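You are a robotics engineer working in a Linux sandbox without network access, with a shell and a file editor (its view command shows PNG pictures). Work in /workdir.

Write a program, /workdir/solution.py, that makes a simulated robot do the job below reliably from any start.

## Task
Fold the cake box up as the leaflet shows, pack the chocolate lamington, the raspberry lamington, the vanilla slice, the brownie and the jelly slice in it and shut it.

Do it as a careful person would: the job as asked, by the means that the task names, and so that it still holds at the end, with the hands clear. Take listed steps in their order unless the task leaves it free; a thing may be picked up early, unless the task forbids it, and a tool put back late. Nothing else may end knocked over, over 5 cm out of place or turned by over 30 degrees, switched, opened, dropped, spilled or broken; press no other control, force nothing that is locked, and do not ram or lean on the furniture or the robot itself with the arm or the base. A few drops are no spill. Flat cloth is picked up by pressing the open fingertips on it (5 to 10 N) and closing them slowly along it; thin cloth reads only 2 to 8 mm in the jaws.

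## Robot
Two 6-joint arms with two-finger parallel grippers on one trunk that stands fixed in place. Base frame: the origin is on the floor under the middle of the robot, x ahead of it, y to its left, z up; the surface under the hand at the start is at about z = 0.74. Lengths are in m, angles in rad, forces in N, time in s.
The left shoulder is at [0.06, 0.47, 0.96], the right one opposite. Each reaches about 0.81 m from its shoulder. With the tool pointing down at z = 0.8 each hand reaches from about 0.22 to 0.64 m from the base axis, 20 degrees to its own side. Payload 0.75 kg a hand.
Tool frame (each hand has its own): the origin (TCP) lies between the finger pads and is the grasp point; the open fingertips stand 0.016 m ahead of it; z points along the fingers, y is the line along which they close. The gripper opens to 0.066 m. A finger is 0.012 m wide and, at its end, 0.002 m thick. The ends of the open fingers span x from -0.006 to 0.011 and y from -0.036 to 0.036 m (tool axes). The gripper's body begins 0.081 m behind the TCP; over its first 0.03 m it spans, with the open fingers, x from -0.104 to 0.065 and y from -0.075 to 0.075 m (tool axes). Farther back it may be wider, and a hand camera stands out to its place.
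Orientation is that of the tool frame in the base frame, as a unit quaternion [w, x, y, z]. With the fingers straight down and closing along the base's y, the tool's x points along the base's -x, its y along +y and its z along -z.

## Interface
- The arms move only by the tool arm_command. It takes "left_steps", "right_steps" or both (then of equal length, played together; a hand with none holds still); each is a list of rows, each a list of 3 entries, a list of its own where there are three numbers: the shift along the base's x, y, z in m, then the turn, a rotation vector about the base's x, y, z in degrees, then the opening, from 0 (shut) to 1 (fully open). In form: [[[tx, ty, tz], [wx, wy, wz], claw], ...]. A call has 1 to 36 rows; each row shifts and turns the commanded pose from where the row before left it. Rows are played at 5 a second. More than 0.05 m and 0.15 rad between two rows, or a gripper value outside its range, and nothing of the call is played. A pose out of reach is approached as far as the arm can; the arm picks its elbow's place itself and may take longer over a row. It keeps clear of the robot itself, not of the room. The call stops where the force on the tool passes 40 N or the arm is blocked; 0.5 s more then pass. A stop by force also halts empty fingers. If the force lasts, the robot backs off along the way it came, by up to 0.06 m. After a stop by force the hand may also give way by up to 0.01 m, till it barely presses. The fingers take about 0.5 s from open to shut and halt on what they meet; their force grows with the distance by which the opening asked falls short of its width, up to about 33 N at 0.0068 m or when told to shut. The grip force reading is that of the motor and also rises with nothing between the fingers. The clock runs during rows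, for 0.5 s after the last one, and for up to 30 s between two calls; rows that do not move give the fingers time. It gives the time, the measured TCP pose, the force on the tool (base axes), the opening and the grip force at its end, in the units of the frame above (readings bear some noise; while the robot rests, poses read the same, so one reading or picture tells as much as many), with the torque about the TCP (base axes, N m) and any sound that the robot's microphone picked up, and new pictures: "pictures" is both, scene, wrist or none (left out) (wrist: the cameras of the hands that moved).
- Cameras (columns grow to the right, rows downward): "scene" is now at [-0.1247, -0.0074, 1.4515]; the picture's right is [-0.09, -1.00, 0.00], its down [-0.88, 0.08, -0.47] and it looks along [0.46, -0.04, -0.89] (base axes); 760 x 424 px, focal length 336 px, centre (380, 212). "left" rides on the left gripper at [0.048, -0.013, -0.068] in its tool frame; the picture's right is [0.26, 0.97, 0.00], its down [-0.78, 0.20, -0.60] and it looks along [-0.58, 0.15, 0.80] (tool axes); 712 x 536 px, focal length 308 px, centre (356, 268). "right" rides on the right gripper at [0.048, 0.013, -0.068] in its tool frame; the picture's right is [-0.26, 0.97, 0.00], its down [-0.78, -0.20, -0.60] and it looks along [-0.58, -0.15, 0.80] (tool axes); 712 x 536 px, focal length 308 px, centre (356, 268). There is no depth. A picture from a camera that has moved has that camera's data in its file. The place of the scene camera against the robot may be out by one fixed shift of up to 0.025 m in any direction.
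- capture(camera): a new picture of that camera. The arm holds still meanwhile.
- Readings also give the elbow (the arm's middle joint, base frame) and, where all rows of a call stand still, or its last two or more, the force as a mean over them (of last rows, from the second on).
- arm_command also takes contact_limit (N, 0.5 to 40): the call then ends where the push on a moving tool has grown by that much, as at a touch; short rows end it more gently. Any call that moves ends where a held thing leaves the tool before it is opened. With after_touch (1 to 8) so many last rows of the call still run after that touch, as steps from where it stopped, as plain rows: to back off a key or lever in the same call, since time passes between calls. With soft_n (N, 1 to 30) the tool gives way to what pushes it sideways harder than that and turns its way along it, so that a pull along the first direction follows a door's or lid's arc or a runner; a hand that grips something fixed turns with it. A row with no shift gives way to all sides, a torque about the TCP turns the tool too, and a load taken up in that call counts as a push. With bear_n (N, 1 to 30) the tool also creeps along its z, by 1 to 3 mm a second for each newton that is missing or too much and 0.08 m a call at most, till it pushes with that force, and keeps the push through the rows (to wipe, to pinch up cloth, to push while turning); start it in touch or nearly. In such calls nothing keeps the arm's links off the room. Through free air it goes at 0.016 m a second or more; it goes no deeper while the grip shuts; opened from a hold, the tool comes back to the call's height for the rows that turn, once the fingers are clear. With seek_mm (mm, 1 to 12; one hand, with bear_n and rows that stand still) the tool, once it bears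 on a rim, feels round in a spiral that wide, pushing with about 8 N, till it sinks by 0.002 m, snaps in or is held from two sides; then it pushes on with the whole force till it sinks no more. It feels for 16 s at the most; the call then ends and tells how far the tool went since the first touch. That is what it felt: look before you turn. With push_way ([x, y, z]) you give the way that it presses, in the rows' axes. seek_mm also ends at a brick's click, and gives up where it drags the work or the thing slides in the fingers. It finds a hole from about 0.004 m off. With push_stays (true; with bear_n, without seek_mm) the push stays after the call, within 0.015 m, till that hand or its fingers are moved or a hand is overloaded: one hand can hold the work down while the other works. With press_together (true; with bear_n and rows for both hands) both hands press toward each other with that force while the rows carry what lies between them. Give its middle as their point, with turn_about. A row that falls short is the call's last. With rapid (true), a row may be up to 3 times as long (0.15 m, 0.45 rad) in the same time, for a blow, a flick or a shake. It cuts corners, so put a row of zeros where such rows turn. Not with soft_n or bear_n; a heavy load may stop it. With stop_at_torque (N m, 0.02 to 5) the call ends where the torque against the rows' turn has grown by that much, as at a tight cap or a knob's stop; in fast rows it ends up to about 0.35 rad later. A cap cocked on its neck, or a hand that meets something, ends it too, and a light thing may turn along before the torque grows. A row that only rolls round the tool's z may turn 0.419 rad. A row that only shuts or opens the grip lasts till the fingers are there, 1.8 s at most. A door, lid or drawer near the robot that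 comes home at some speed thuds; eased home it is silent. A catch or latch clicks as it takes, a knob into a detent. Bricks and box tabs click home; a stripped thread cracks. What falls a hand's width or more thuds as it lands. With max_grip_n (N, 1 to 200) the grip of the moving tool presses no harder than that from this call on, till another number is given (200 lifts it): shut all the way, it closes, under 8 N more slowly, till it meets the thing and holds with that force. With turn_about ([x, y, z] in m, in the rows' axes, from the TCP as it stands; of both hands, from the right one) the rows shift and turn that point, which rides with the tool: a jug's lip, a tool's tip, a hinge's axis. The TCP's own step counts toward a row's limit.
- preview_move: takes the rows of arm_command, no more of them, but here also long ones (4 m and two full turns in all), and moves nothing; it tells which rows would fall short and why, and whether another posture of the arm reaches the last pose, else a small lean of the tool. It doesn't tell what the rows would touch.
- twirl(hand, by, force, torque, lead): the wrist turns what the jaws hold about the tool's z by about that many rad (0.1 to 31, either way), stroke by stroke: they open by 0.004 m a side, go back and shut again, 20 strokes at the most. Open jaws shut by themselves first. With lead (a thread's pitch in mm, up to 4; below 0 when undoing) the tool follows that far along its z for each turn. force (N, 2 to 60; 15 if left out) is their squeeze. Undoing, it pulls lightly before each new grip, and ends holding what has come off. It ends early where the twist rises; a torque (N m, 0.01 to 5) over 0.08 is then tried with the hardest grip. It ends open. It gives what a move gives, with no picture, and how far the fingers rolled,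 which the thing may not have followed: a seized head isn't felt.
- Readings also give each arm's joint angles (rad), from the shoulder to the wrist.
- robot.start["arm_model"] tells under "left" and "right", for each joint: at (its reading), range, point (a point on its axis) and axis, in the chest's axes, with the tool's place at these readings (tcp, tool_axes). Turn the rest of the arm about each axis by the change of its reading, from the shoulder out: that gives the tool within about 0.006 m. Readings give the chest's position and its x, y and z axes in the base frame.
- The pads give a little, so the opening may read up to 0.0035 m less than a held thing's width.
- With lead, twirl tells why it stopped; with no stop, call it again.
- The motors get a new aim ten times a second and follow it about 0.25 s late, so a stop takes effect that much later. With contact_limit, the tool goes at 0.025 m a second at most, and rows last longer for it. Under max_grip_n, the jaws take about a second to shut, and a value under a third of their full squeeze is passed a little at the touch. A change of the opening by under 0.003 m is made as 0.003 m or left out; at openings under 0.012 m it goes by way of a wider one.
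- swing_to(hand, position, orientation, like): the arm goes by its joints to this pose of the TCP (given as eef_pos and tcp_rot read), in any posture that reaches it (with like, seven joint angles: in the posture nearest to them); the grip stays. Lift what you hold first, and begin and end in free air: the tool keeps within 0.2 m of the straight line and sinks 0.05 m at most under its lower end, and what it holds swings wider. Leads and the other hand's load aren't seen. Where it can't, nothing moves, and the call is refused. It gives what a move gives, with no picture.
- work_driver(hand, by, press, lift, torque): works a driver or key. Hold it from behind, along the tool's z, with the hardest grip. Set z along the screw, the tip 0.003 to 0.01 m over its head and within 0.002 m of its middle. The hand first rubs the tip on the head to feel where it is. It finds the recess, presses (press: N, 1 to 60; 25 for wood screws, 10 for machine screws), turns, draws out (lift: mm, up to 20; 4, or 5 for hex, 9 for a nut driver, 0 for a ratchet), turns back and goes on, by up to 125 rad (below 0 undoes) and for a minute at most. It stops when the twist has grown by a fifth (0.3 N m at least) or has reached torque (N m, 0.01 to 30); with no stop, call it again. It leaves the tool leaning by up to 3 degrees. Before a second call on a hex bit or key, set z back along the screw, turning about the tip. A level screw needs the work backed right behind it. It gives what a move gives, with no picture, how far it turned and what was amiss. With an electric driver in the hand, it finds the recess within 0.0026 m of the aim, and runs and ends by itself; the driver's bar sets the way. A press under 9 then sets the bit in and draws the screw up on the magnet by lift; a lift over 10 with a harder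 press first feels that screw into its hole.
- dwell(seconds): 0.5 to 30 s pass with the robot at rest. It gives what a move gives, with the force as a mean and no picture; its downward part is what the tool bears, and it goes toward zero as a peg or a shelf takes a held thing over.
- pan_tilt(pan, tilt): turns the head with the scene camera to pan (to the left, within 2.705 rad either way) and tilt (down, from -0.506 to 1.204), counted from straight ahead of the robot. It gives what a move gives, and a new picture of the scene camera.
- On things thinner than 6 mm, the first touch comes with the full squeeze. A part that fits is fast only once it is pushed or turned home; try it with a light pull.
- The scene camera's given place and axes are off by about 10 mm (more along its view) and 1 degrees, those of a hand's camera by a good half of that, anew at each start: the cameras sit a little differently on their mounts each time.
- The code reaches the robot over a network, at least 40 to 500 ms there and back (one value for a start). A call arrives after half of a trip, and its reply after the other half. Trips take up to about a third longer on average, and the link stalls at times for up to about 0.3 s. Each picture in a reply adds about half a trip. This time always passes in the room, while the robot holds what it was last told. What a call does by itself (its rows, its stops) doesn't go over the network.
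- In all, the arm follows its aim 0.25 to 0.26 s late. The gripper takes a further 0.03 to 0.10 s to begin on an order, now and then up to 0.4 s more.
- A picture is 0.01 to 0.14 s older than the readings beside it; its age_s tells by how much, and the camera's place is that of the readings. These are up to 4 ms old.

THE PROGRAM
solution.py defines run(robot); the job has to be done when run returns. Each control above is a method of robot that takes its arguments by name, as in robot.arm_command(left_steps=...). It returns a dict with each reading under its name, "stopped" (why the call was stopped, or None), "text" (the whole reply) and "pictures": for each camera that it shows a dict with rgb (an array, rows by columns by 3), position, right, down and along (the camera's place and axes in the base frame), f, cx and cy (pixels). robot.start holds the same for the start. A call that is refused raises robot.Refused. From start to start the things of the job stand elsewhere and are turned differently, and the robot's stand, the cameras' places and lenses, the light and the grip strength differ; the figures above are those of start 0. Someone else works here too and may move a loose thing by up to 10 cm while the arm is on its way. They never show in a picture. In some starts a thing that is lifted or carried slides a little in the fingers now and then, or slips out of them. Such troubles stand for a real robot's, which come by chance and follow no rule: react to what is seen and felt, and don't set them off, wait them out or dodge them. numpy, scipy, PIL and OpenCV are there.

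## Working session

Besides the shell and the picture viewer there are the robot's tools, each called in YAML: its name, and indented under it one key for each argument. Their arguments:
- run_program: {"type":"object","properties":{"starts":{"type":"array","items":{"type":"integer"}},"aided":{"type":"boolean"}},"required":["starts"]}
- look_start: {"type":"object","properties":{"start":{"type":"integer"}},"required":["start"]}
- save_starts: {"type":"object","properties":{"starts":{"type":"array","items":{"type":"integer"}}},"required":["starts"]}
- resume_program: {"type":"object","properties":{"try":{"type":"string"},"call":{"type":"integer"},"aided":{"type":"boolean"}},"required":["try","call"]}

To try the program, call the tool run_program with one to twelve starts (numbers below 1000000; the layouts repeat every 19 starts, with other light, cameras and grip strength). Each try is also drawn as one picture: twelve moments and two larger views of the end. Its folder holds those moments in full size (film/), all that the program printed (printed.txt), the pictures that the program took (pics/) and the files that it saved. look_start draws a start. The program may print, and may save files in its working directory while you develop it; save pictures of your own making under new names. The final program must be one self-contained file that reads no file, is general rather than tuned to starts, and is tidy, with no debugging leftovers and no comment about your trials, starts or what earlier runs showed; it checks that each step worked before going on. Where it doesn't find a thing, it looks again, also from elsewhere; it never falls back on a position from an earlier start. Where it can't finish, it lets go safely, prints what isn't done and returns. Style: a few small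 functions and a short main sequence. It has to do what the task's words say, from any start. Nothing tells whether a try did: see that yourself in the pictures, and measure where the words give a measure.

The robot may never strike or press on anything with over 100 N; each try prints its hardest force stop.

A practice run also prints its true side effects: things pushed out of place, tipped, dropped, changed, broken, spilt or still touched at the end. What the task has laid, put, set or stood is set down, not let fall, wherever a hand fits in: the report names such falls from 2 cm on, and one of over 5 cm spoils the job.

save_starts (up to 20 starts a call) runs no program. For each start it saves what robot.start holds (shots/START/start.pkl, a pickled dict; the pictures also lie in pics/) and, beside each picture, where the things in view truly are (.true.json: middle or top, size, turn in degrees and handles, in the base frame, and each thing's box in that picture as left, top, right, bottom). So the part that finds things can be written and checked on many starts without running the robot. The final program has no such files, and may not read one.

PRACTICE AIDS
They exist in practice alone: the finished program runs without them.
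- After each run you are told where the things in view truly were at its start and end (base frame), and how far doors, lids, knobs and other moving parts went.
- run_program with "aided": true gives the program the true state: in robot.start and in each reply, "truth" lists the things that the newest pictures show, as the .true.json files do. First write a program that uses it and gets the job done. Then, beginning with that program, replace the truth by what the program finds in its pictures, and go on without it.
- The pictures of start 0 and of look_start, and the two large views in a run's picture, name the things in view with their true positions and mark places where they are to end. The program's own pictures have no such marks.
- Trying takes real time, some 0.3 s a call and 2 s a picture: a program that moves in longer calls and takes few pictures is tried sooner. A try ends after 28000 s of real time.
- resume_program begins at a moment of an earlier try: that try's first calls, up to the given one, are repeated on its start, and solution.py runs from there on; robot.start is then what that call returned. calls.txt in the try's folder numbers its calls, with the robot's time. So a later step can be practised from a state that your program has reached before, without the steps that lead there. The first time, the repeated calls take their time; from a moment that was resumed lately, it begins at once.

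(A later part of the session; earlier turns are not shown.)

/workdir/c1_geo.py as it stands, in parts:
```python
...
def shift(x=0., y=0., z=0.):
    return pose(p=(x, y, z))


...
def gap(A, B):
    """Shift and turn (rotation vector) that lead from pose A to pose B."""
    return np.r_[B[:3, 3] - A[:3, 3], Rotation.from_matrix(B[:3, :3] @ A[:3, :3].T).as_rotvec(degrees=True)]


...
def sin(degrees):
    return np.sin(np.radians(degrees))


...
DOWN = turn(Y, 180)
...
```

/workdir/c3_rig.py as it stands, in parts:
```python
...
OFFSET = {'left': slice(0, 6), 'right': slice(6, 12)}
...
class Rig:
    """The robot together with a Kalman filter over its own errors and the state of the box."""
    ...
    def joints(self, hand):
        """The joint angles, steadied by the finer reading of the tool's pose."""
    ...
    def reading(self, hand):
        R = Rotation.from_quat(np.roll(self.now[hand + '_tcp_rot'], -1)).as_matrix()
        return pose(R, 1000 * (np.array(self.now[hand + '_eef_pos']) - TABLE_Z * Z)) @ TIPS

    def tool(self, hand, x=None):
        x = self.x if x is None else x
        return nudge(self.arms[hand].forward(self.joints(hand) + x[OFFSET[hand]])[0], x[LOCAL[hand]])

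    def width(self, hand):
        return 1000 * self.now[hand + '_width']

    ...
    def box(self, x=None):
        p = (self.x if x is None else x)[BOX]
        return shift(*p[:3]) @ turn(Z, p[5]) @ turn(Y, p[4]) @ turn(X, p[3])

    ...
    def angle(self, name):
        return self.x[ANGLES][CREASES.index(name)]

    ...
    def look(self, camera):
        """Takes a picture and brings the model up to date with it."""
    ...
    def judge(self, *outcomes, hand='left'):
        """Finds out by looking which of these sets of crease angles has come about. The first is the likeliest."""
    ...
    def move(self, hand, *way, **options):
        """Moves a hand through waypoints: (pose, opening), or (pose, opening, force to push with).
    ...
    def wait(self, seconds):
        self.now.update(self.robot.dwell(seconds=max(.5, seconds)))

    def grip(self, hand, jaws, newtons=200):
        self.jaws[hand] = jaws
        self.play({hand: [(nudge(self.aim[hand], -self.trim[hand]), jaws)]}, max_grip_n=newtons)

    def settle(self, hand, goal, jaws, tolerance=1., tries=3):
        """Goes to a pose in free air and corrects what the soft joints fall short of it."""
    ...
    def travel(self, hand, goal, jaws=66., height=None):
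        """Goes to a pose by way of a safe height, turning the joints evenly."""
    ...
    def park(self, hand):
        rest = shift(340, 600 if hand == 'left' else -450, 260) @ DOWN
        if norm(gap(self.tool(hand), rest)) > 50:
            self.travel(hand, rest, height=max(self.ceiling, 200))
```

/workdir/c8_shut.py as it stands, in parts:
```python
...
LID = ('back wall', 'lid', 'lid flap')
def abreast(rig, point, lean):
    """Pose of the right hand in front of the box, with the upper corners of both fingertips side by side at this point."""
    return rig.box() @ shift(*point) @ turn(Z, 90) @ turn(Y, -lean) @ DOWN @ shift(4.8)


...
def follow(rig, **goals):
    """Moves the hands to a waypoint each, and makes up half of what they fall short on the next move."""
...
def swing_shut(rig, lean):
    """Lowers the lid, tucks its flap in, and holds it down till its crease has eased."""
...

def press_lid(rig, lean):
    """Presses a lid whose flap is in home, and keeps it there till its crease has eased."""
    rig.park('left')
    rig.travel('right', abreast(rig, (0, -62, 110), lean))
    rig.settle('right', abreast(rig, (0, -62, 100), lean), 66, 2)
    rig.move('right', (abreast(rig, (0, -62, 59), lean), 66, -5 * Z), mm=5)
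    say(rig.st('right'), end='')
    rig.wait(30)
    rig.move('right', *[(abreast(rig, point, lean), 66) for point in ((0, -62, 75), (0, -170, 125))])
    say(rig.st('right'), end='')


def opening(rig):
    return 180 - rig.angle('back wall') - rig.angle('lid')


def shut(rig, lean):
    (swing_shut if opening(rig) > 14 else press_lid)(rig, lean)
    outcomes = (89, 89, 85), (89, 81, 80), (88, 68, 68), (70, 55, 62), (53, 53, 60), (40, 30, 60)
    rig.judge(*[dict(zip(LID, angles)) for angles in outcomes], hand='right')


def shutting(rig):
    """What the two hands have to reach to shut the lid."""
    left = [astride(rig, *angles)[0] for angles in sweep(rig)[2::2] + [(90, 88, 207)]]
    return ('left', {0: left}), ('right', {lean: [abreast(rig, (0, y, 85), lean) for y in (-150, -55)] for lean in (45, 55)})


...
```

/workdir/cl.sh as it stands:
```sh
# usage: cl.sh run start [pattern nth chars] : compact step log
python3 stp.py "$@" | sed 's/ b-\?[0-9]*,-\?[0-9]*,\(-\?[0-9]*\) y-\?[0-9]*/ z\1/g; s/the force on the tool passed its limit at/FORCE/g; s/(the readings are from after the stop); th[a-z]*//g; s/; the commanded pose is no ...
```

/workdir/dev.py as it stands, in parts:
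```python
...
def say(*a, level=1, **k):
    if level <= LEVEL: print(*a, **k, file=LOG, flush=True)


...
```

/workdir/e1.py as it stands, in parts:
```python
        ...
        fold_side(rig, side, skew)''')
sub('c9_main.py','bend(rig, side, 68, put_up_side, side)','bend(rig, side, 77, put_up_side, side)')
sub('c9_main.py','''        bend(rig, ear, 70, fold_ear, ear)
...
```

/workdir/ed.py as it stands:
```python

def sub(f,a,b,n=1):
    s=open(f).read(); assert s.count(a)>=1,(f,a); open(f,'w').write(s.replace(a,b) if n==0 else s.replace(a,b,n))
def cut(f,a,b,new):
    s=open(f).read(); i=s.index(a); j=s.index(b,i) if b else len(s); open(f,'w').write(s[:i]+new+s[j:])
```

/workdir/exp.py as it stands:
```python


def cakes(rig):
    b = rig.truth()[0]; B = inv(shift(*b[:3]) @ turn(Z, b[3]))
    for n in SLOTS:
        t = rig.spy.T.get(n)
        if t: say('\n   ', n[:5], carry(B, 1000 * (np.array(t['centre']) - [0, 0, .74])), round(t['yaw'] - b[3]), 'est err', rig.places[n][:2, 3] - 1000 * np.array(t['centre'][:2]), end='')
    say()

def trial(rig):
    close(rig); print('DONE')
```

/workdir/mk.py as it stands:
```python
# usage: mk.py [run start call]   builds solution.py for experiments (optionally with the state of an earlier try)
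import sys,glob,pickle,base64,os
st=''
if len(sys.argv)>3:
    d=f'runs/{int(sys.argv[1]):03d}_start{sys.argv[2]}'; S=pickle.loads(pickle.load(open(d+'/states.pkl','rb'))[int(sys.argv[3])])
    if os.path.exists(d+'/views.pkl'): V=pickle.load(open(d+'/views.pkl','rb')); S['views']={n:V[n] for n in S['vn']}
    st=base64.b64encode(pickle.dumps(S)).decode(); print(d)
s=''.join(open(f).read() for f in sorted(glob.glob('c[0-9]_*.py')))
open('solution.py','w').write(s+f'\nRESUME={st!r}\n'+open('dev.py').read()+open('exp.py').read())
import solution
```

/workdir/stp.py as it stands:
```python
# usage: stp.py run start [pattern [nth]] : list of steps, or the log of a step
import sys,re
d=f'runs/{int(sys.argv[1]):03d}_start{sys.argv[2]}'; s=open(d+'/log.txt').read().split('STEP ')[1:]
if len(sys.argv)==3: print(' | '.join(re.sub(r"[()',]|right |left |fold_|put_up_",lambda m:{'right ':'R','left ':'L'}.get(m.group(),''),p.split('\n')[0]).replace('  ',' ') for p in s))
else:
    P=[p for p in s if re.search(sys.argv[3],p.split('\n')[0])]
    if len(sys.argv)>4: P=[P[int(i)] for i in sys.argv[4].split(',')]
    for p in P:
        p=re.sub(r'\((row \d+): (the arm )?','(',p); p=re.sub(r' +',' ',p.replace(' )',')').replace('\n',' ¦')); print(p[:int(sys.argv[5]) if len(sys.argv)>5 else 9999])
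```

```bash
cd /workdir; ls runs | tail -1; sh cl.sh 64 15 shut | sed 's/ w66 g0//g; s/ [RL]BE=[0-9]*~[0-9]*//g; s/ [RL]W=[0-9]*~[0-9]*//g' | cut -c1-3000
```

```text
064_start15
shut (55,) 713 ¦ <716 s0.99 b2,5 y1 FL=57~63> <717 r0.97 b1,5 y1 FL=57~62>stop 55 [720](-1,-101,37 F-3,-4,4 z-1 RS=89 LS=89 RFE=90 LFE=90 RBE=87 LBE=87 FW=90 WT=79 IW=100 BW=53 LID=53 FL=57 RW=101 LW=100) [724](-0,141,47 w34 g0 F-4,2,3 z-1) [725](2,100,54 w26 g0 F-4,3,4 z-1 RBE=89 LBE=89 BW=86 LID=62) [727](2,77,57 F-5,4,2 z-1 BW=88 LID=67)l -1 -6 6 [729](0,79,53 F-3,2,3 z-1 BW=86 LID=74) l 1 -6 7 [730](-1,78,52 F-1,1,-0 z-1) l 2 -4 7 [731](-2,76,53 F0,1,-4 z-1) <732 s0.98 b4,3 y0 LID=75~71> <733 r0.96 b2,3 y-0>lag -5.6 l -1 1 0 [734](1,74,64 F6,-3,-4 z-1 LID=67) l 0 0 0 [735](0,74,64 F1,-0,1 z-1) l 0 0 0 [736](-0,74,63 F1,-1,2 z-1) <737 s0.97 b2,4 y0 BW=84~88 LID=67~62> <738 r0.96 b1,2 y0 BW=84~88 FL=57~61>lag -1.5 l 2 -3 0 [739](-2,75,60 F-4,2,3 z-1 LID=70) l 2 -2 2 [740](-3,74,58 F-6,4,3 z-1) l 1 -1 1 [741](-2,74,59 F-7,4,2 z-1) <742 s0.97 b2,3 y0 LID=71~67 FL=57~61> <743 r0.97 b1,3 y-0 FL=57~61>lag -2.2 l 0 0 2 r 0 -2 2 [744](-0,-109,129 F-4,-5,1 z-1) l 0 0 1 r 0 0 1 [745](0,-101,116 F-3,-5,2 z-1) l -1 0 1 r 0 -1 2 [746](-0,-94,107 F-2,-4,3 z-1 FL=66) l 2 3 0 r 1 -2 -1 [747](-1,-87,104 F-2,-5,3 z-1 FL=84) l 3 6 -2 r 3 -3 -2 [748](-4,-81,99 F-3,-7,3 z-1 FL=102) l 3 6 -3 r 4 -3 -1 [749](-4,-78,94 F-2,-6,3 z-1 FL=110) l 4 6 -1 r 2 -4 -1 [750](-3,-79,85 F-2,-4,4 z-1 LID=72 FL=111) l 4 5 -2 r 1 -2 -2 [751](-2,-82,78 F0,-0,2 z-1 FL=109) l 4 4 -3 r 0 -2 -1 [752](-1,-84,69 F1,0,3 z-1 LID=75 FL=107) l 1 5 -2 r 1 -1 -1 [753](-1,-87,63 F1,-0,2 z-1 LID=78 FL=106) l 1 3 -2 r -1 -3 -6 [754](1,-86,65 F1,-1,-1 z-1 LID=80 FL=103) l -8 -11 2 r -5 9 8 [755](6,-109,53 F4,5,-5 z-1 LID=82 FL=92) l -9 -12 3 [757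](7,83,50 w63 g0 F-3,3,2 z-1) judge 485:83,98 334:86,71 292:86,36 ¦ <759 s0.98 r0.98 b2,4 y1 BW=87~87 LID=82~83 FL=92~98>l -4 2 -2 [760](5,68,52 w63 g0 F-4,4,4 z-1 BW=90 FL=96) l -1 1 -1 [761](1,69,50 w63 g1 F-1,2,4 z-1 LID=84) l -1 1 -1 [762](1,69,50 w63 g0 F0,1,3 z-1) [764](9,178,164 F6,-3,-1 z-1 LID=87 FL=93)judge 431:87,90,89 439:88,90,77 399:88,90,74 281:86,86,78 191:87,56,59 86:45,33,59 ¦ <766 s0.99 r0.99 b2,5 y1 BW=90~88 LID=87~90 FL=93~77>
```

```bash
cd /workdir; cat > e2.py <<'EOF'
from ed import *
cut('c8_shut.py','def press_lid','def shutting','''def press_lid(rig, lean):
    """Presses a lid whose flap is in down till it is level, and keeps it there till its crease has eased."""
    rig.park('left')
    rig.travel('right', abreast(rig, (0, -62, 110), lean))
    rig.settle('right', abreast(rig, (0, -62, 100), lean), 66, 2)
    for z in (66, 58, 55, 55):
        follow(rig, right=(abreast(rig, (0, -62, z + 9.6 * sin(lean)), lean), 66))
    rig.wait(30)
    rig.move('right', *[(abreast(rig, point, lean), 66) for point in ((0, -62, 80), (0, -150, 115))])
    say(rig.st('right'), end='')


def opening(rig):
    return 180 - rig.angle('back wall') - rig.angle('lid')


def shut(rig, lean):
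    outcomes = [dict(zip(LID, angles)) for angles in ((89, 89, 90), (89, 81, 88), (88, 68, 62), (70, 55, 60), (53, 53, 60), (40, 30, 60))]
    if opening(rig) > 14:
        swing_shut(rig, lean)
        rig.judge(*outcomes, hand='right')
    if opening(rig) <= 14:
        press_lid(rig, lean)
        rig.judge(*outcomes, hand='right')


''')
s=open('c9_main.py').read()+'''

def let_go(rig, hand):
    """Sets down a cake that the hand may hold, opens it and takes it out of the way."""
    try:
        if rig.jaws[hand] == 0 and rig.width(hand) > 25:
            rig.move(hand, (shift(z=15 - rig.tool(hand)[2, 3]) @ rig.tool(hand), 0), mm=5, contact_limit=12)
        rig.grip(hand, 66)
        rig.park(hand)
    except (Failed, rig.robot.Refused):
        print(f'The {hand} hand could not be taken away.')


def run(robot):
    rig = Rig(robot)
    try:
        for step in (begin, fold_sides, fold_front, fold_back, fill, close):
            step(rig)
    except (Failed, robot.Refused) as reason:
        print(f'Not done: {reason}, so the cakes are not all in a shut box.')
        for hand in OFFSET:
            let_go(rig, hand)
'''
open('c9_main.py','w').write(s)
EOF
python3 e2.py; cp exp.py exp_keep.py; cat >> exp.py <<'EOF'

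def trial(rig):
    say('STEP t'); rig.aim['left'] = rig.reading('left')
    say(rig.joints('left')); rig.travel('left', shift(380, 330, 120) @ DOWN); say(rig.joints('left'), gap(rig.tool('left'), shift(380, 330, 120) @ DOWN), rig.st('left'))
    rig.look('left')
EOF
python3 mk.py 60 13 110
```

```text
runs/060_start13
```

resume_program:
  try: "060_start13"
  call: 110
  aided: true

```text
start 13: the program ran to its end; ended at 217 s after 4 calls; force stops 0; side effects: none; picture: runs/065_start13/film.png
truly, at the start (base frame, m): cake box middle [0.43, 0.323, 0.741], turned -15.0 degrees; chocolate lamington middle [0.491, -0.108, 0.764], turned 53.0 degrees; cake box inside top [0.43, 0.325, 0.743], turned -15.0 degrees; raspberry lamington middle [0.538, -0.046, 0.764], turned 53.0 degrees; vanilla slice middle [0.424, -0.056, 0.763], turned 53.0 degrees; brownie middle [0.47, 0.005, 0.762], turned 53.0 degrees; jelly slice middle [0.366, 0.017, 0.763], turned 53.0 degrees; cake box left side middle [0.315, 0.354, 0.741], turned to 0.0 degrees (shut 90.0, open 0.0); cake box front wall middle [0.398, 0.204, 0.741], turned to -0.0 degrees (shut 90.0, open 0.0); cake box left front ear middle [0.284, 0.236, 0.741], turned to -0.0 degrees (shut 90.0, open 0.0); cake box wall top middle [0.39, 0.175, 0.741], turned to -0.0 degrees (shut 90.0, open 0.0); cake box inner wall middle [0.382, 0.147, 0.741], turned to -0.0 degrees (shut 90.0, open 0.0); cake box back wall middle [0.461, 0.443, 0.741], turned to -0.0 degrees (shut 90.0, open 0.0); cake box right side middle [0.544, 0.293, 0.741], turned to 0.0 degrees (shut 90.0, open 0.0); cake box left back ear middle [0.347, 0.472, 0.741], turned to 0.0 degrees (shut 90.0, open 0.0); cake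 box right front ear middle [0.512, 0.175, 0.741], turned to -0.0 degrees (shut 90.0, open 0.0)
truly, at the end (base frame, m): cake box middle [0.399, 0.365, 0.742], turned -19.0 degrees; chocolate lamington middle [0.491, -0.108, 0.764], turned 53.0 degrees; cake box inside top [0.4, 0.366, 0.743], turned -19.0 degrees; raspberry lamington middle [0.538, -0.046, 0.764], turned 53.0 degrees; vanilla slice middle [0.424, -0.056, 0.763], turned 53.0 degrees; brownie middle [0.47, 0.005, 0.762], turned 53.0 degrees; jelly slice middle [0.366, 0.017, 0.763], turned 53.0 degrees; cake box right side middle [0.488, 0.335, 0.768], turned to 85.7 degrees (shut 90.0, open 0.0); cake box front wall middle [0.36, 0.248, 0.742], turned to 0.5 degrees (shut 90.0, open 0.0); cake box right front ear middle [0.45, 0.218, 0.768], turned to -1.9 degrees (shut 90.0, open 0.0); cake box wall top middle [0.35, 0.219, 0.742], turned to 1.0 degrees (shut 90.0, open 0.0); cake box left side middle [0.287, 0.402, 0.742], turned to 1.0 degrees (shut 90.0, open 0.0); cake box left front ear middle [0.248, 0.286, 0.742], turned to 0.7 degrees (shut 90.0, open 0.0); cake box inner wall middle [0.341, 0.192, 0.743], turned to 1.3 degrees (shut 90.0, open 0.0); cake box back wall middle [0.438, 0.481, 0.742], turned to -0.0 degrees (shut 90.0, open 0.0); cake box right back ear middle [0.529, 0.45, 0.768], turned to -5.8 degrees (shut 90.0, open 0.0)
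truly, parts that move: cake box left side turns from 90 (shut) to 0 (open) degrees: 0 at the start, 0 to 1.8 on the way, 1 at the end; cake box front wall turns from 90 (shut) to 0 (open) degrees: -0 at the start, -0.2 to 0.8 on the way, 0.5 at the end; cake box left front ear turns from 90 (shut) to 0 (open) degrees: -0 at the start, -0 to 0.7 on the way, 0.7 at the end; cake box wall top turns from 90 (shut) to 0 (open) degrees: -0 at the start, -0 to 1 on the way, 1 at the end; cake box inner wall turns from 90 (shut) to 0 (open) degrees: -0 at the start, -0 to 1.3 on the way, 1.3 at the end; cake box back wall turns from 90 (shut) to 0 (open) degrees: -0 at the start, -0 to 0.1 on the way, -0 at the end; cake box right side turns from 90 (shut) to 0 (open) degrees: 0 at the start, -0.1 to 143.5 on the way, 85.7 at the end; cake box left back ear turns from 90 (shut) to 0 (open) degrees: 0 at the start, 0 to 0 on the way, 0 at the end
07:38:29
RS=86 RFE=-2 RBE=-6 real 8 cpu 1 calls 114
```

```bash
cd /workdir; cat runs/065_start13/log.txt; cat runs/065_start13/calls.txt | tail -6 | cut -c1-250
```

```text
STEP t
[  19.8   17.3  129.7   36.7   -0.8 -129.2]
[ 24.8  10.  115.8  -3.4  54.   23.2] [ 4.6 -2.7  5.8 -0.3 -1.  -0.2]  [113](-7,-36,114 w66 g0 F7,-1,-2 b5,2,0 y-1 RS=86 RFE=-2 RBE=-6)
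 <114 l0.96 b6,2 y-1 RFE=-2~9 RBE=-6~-0>109 206.9 s capture
110 207.4 s capture
111 210.6 s arm_command
112 213.7 s swing_to
113 216.5 s arm_command
114 216.8 s capture
```

```bash
cd /workdir && ls && wc -l c[0-9]_*.py dev.py exp.py mk.py && cat old/ctx13a/exp.py && cat mk.py && cat dev.py
```

```text
a.png
c1_geo.py
c2_pic.py
c3_rig.py
c3_room.py
c4_fold.py
c5_front.py
c6_lid.py
c7_cake.py
c8_shut.py
c9_main.py
cl.sh
dev.py
e1.py
e2.py
ed.py
exp.py
exp2.py
exp_keep.py
f.sh
kin.py
last.sh
lk.py
maps.py
mk.py
mk.sh
mont.py
o1.txt
o2.txt
old
ortho.py
p0.py
p1.py
p2.py
p3.py
p4.py
p5.py
pics
pinch.py
r.sh
runs
s1.py
s2.py
s3.py
shots
sim.py
solution.py
start0
stp.py
stq.py
sv.py
t1.py
t10.py
t2.py
t3.py
t4.py
t5.py
t6.py
t7.py
t8.py
t9.py
v0.py
v1.py
v2.py
v3.py
v4.py
v5.py
v6.py
v7.py
v8.py
v9.py
vis.py
xlib.py
xlib2.py
  150 c1_geo.py
  182 c2_pic.py
  446 c3_rig.py
  162 c3_room.py
  178 c4_fold.py
  171 c5_front.py
   80 c6_lid.py
  264 c7_cake.py
  162 c8_shut.py
  110 c9_main.py
  101 dev.py
   16 exp.py
   10 mk.py
 2032 total

def cakes(rig):
    b = rig.truth()[0]; B = inv(shift(*b[:3]) @ turn(Z, b[3]))
    for n in SLOTS:
        t = rig.spy.T.get(n)
        if t: say('\n   ', n[:5], carry(B, 1000 * (np.array(t['centre']) - [0, 0, .74])), round(t['yaw'] - b[3]), 'est err', rig.places[n][:2, 3] - 1000 * np.array(t['centre'][:2]), end='')
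    say()

def trial(rig):
    if not RESUME: begin(rig)
    if not rig.firm: fold_sides(rig); fold_front(rig)
    if not rig.lean: fold_back(rig)
    fill(rig); cakes(rig); close(rig); print('DONE')
# usage: mk.py [run start call]   builds solution.py for experiments (optionally with the state of an earlier try)
import sys,glob,pickle,base64,os
st=''
if len(sys.argv)>3:
    d=f'runs/{int(sys.argv[1]):03d}_start{sys.argv[2]}'; S=pickle.loads(pickle.load(open(d+'/states.pkl','rb'))[int(sys.argv[3])])
    if os.path.exists(d+'/views.pkl'): V=pickle.load(open(d+'/views.pkl','rb')); S['views']={n:V[n] for n in S['vn']}
    st=base64.b64encode(pickle.dumps(S)).decode(); print(d)
s=''.join(open(f).read() for f in sorted(glob.glob('c[0-9]_*.py')))
open('solution.py','w').write(s+f'\nRESUME={st!r}\n'+open('dev.py').read()+open('exp.py').read())
import solution

# ================================================================ development only
import pickle, base64, time
np.set_printoptions(precision=1, suppress=True, linewidth=200)
SHORT = dict(zip(CREASES, 'RS LS RFE LFE RBE LBE FW WT IW BW LID FL RW LW'.split()))
KEEP = ('clicked', 'x', 'P', 'aim', 'trim', 'going', 'jaws', 'mount', 'places', 'firm', 'lean')


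class Spy:
    def __init__(s, robot, n0, T):
        s.r, s.n, s.T, s.start, s.Refused, s.log, s.rig = robot, n0, T, robot.start, robot.Refused, {}, None
        s.take(robot.start)

    def take(s, r):
        for t in r.get('truth', []): s.T[t['name']] = t

    def __getattr__(s, name):
        def call(**k):
            if s.rig: s.rig.snap()
            r = getattr(s.r, name)(**k); s.n += 1; s.take(r)
            for l in r['text'].split('\n'):
                if l.strip() and not l.startswith(('taken', 'time_s', 'left_', 'right_', 'chest', 'head pan', 'left joints allow', 'right joints allow', 'stops so far', 'picture')):
                    say(f'  [{s.n}] ' + l.replace('hand out of reach, approached as far as the arm can', 'OOR')[:120])
            return r
        return call


class Dev(Rig):
    def __init__(s, robot):
        st = pickle.loads(base64.b64decode(RESUME)) if RESUME else None
        spy = Spy(robot, st['n'] if st else 0, st['T'] if st else {})
        s.looks = []; s.seen = {}
        if st:
            spy.start = {**st['now'], **robot.start, 'arm_model': st['now']['arm_model'], 'chest position': st['now']['chest position']}
        super().__init__(spy); spy.rig = s; s.spy = spy
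        if st:
            s.__dict__.update(st['state']); s.__dict__.pop('ceiling', 0)
            for n, data in st.get('views', {}).items():
                p = Picture({**data, 'rgb': cv2.imdecode(data['rgb'], 1)}); p.name = 'scene'; p.n = n; s.views.append(p); s.seen[n] = data

    def snap(s):
        extra = {k: v for k, v in s.__dict__.items() if k in KEEP or k in getattr(Rig, 'MORE', ())}
        now = {k: v for k, v in s.now.items() if k not in ('pictures', 'truth', 'text')}
        now.update({k: s.spy.start[k] for k in ('arm_model', 'chest position')})
        s.spy.log[s.spy.n] = pickle.dumps(dict(n=s.spy.n, T=s.spy.T, now=now, state=extra, vn=[getattr(p, 'n', None) for p in s.views]))

    def play(s, *a, **k):
        s.snap(); keep = s.spy.rig; s.spy.rig = None
        try: return super().play(*a, **k)
        finally: s.spy.rig = keep

    def truth(s):
        T = s.spy.T
        if 'cake box' not in T: return np.r_[s.x[BOX][:3], s.x[BOX][5]], s.x[ANGLES]
        b = T['cake box']
        return np.r_[1000 * (np.array(b['centre']) - [0, 0, .7415]), b['yaw']], np.array([T.get('cake box ' + c, {'now': 0})['now'] for c in CREASES])

    def A(s):
        a, last = s.truth()[1], getattr(s, 'shown', np.zeros(14)); new = abs(a - last) > 1.5; s.shown = np.where(new, a, last)
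        return ' '.join(f'{SHORT[c]}={v:.0f}' for c, v, n in zip(CREASES, a, new) if n)

    def st(s, hand, F=None, k=0):
        F = s.box() if F is None else F; p = carry(inv(F) @ s.tool(hand), [0, k * s.width(hand) / 2, 0]); f = F[:3, :3].T @ s.force(hand)
        b = s.truth()[0]; d = carry(inv(s.box()), b[:3])
        return (f' [{s.spy.n}]({p[0]:.0f},{p[1]:.0f},{p[2]:.0f} w{s.width(hand):.0f} g{s.squeeze(hand):.0f} F{f[0]:.0f},{f[1]:.0f},{f[2]:.0f}'
                f' b{d[0]:.0f},{d[1]:.0f},{b[2]:.0f} y{b[3] - s.x[BOX][5]:.0f} {s.A()})')

    def capture(s, camera):
        p = super().capture(camera); p.n = s.spy.n
        if camera == 'scene': s.seen[p.n] = p.data = {**s.now['pictures'][camera], 'rgb': cv2.imencode('.jpg', s.now['pictures'][camera]['rgb'], [1, 95])[1]}
        s.looks.append(dict(n=s.spy.n, camera=camera, x=s.x.copy(), P=s.P.copy(), mount=dict(s.mount), now={k: v for k, v in s.now.items() if k not in ('text', 'truth')}, T=dict(s.spy.T)))
        s.looks[-1]['now']['pictures'] = {camera: {k: v for k, v in s.now['pictures'][camera].items() if k != 'rgb'}}
        return p

    def note(s, *pictures):
        b, a = s.truth(); d = carry(inv(s.box()), b[:3]); e = s.x[ANGLES]
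        say(f' <{s.spy.n}', *[f'{p.name[0]}{s.agreement(p):.2f}' for p in pictures], f'b{d[0]:.0f},{d[1]:.0f} y{b[3] - s.x[BOX][5]:.0f}',
            *[f'{SHORT[c]}={t:.0f}~{v:.0f}' for c, t, v in zip(CREASES, a, e) if abs(t - v) > 3.5 or len(pictures) > 1 and max(abs(t), abs(v)) > 3.5 and c not in s.firm], end='>')
        for p in pictures:
            im = np.ascontiguousarray(np.clip(p.rgb[..., ::-1], 0, 255).astype(np.uint8))
            _, _, uv, _, inner = p.edge_points(s.camera(p), s.frames())
            for u, i in zip(uv, inner): cv2.circle(im, tuple(np.round(u).astype(int)), int(p.near), (255, 0, 0) if i else (255, 0, 255), -1)
            cv2.imwrite(f'see_{p.n:03d}_{p.name}.jpg', im)

    def done(s):
        s.snap(); pickle.dump({n: s.seen[n] for n in {k for b in s.spy.log.values() for k in pickle.loads(b)['vn']} if n in s.seen}, open('views.pkl', 'wb')); pickle.dump(s.spy.log, open('states.pkl', 'wb')); pickle.dump((s.spy.start['arm_model'], s.looks), open('looks.pkl', 'wb'))


LEVEL, LOG = 1, None
def say(*a, level=1, **k):
    if level <= LEVEL: print(*a, **k, file=LOG, flush=True)


def run(robot):
    global LOG
    LOG = open('log.txt', 'w')
    rig = Dev(robot); t0 = time.time(); print(time.strftime('%X'))
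    try: trial(rig)
    except Failed as e: print('FAILED', e)
    finally: rig.done(); rig.shown = np.zeros(14); print(rig.A(), 'real', round(time.time() - t0), 'cpu', round(time.process_time()), 'calls', rig.spy.n)
```

```bash
cd /workdir && cat c9_main.py
```

```text
# ---------------------------------------------------------------- the job

def locate(rig):
    """Finds the box and the cakes with the hands out of the way, turning the head if they don't show."""
    rig.park('right')
    rig.park('left')
    for pan in (None, .2, -.2, 0.):
        if pan is not None:
            rig.now.update(rig.robot.pan_tilt(pan=pan, tilt=1.05))
        picture = rig.capture('scene')
        rig.search(picture)
        rig.note(picture)
        if rig.agreement(picture) > .75 and find_board(rig, picture):
            rig.views = rig.views[:1] + [picture]
            return inspect(rig)
    raise Failed('the box or the board is not to be seen')


def ensure(rig, what, done, action, *arguments, tries=4):
    """Repeats an action till its result is seen."""
    astray = False
    for left in range(tries, -1, -1):
        try:
            if astray:
                locate(rig)
            astray = False
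            if done():
                return
            if left:
                say('\nSTEP', action.__name__, arguments, rig.spy.n)
                action(rig, *arguments)
        except Astray:
            say('ASTRAY')
            astray = True
    raise Failed(what)


def bend(rig, crease, least, action, *arguments):
    ensure(rig, f'the {crease} is not folded', lambda: rig.angle(crease) >= least, action, *arguments)


def fold_sides(rig):
    for side in ('right side', 'left side'):
        bend(rig, side, 77, put_up_side, side)


def fold_front(rig):
    for ear in ('right front ear', 'left front ear'):
        bend(rig, ear, 70, put_in_ear, ear)
    bend(rig, 'front wall', 40, tip_over, 'front wall', 87, 25)
    for side in ('right side', 'left side'):
        if rig.angle(side) < 79:
            bend(rig, side, 76, square, side)
    bend(rig, 'wall top', 25, crease_top)
    ensure(rig, 'the front wall is not locked', lambda: rig.firm, lock_front)


def fold_back(rig):
    for ear in ('right back ear', 'left back ear'):
        bend(rig, ear, 72, fold_ear, ear)
    bend(rig, 'back wall', 18, tip_over, 'back wall', 84, 0)
    for flap, least in (('right lid wing', 84), ('lid flap', 44), ('left lid wing', 84)):
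        bend(rig, flap, least, fold_flap, flap)


def begin(rig):
    rig.x[BOX][:2] = 420, 250
    rig.views = [rig.capture('scene')]
    ensure(rig, 'the box is not to be seen', lambda: 'left' in rig.mount, locate)


def make_ready(rig):
    survey(rig)
    rig.lean = arrange(rig, stretch(rig), *shutting(rig))[1]


def fill(rig):
    ensure(rig, 'the cakes are not to be seen', lambda: rig.lean, make_ready)
    for name in SLOTS:
        ensure(rig, f'the {name} is not packed', lambda: packed(rig, name), pack, name, tries=6)


def close(rig):
    ensure(rig, 'the lid is not shut', lambda: opening(rig) < 3, shut, rig.lean)
    rig.park('right')
    rig.park('left')


def let_go(rig, hand):
    """Sets down a cake that the hand may hold, opens it and takes it out of the way."""
    try:
        if rig.jaws[hand] == 0 and rig.width(hand) > 25:
            rig.move(hand, (shift(z=15 - rig.tool(hand)[2, 3]) @ rig.tool(hand), 0), mm=5, contact_limit=12)
        rig.grip(hand, 66)
        rig.park(hand)
    except (Failed, rig.robot.Refused):
        print(f'The {hand} hand could not be taken away.')


def run(robot):
    rig = Rig(robot)
    try:
        for step in (begin, fold_sides, fold_front, fold_back, fill, close):
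            step(rig)
    except (Failed, robot.Refused) as reason:
        print(f'Not done: {reason}, so the cakes are not all in a shut box.')
        for hand in OFFSET:
            let_go(rig, hand)
```

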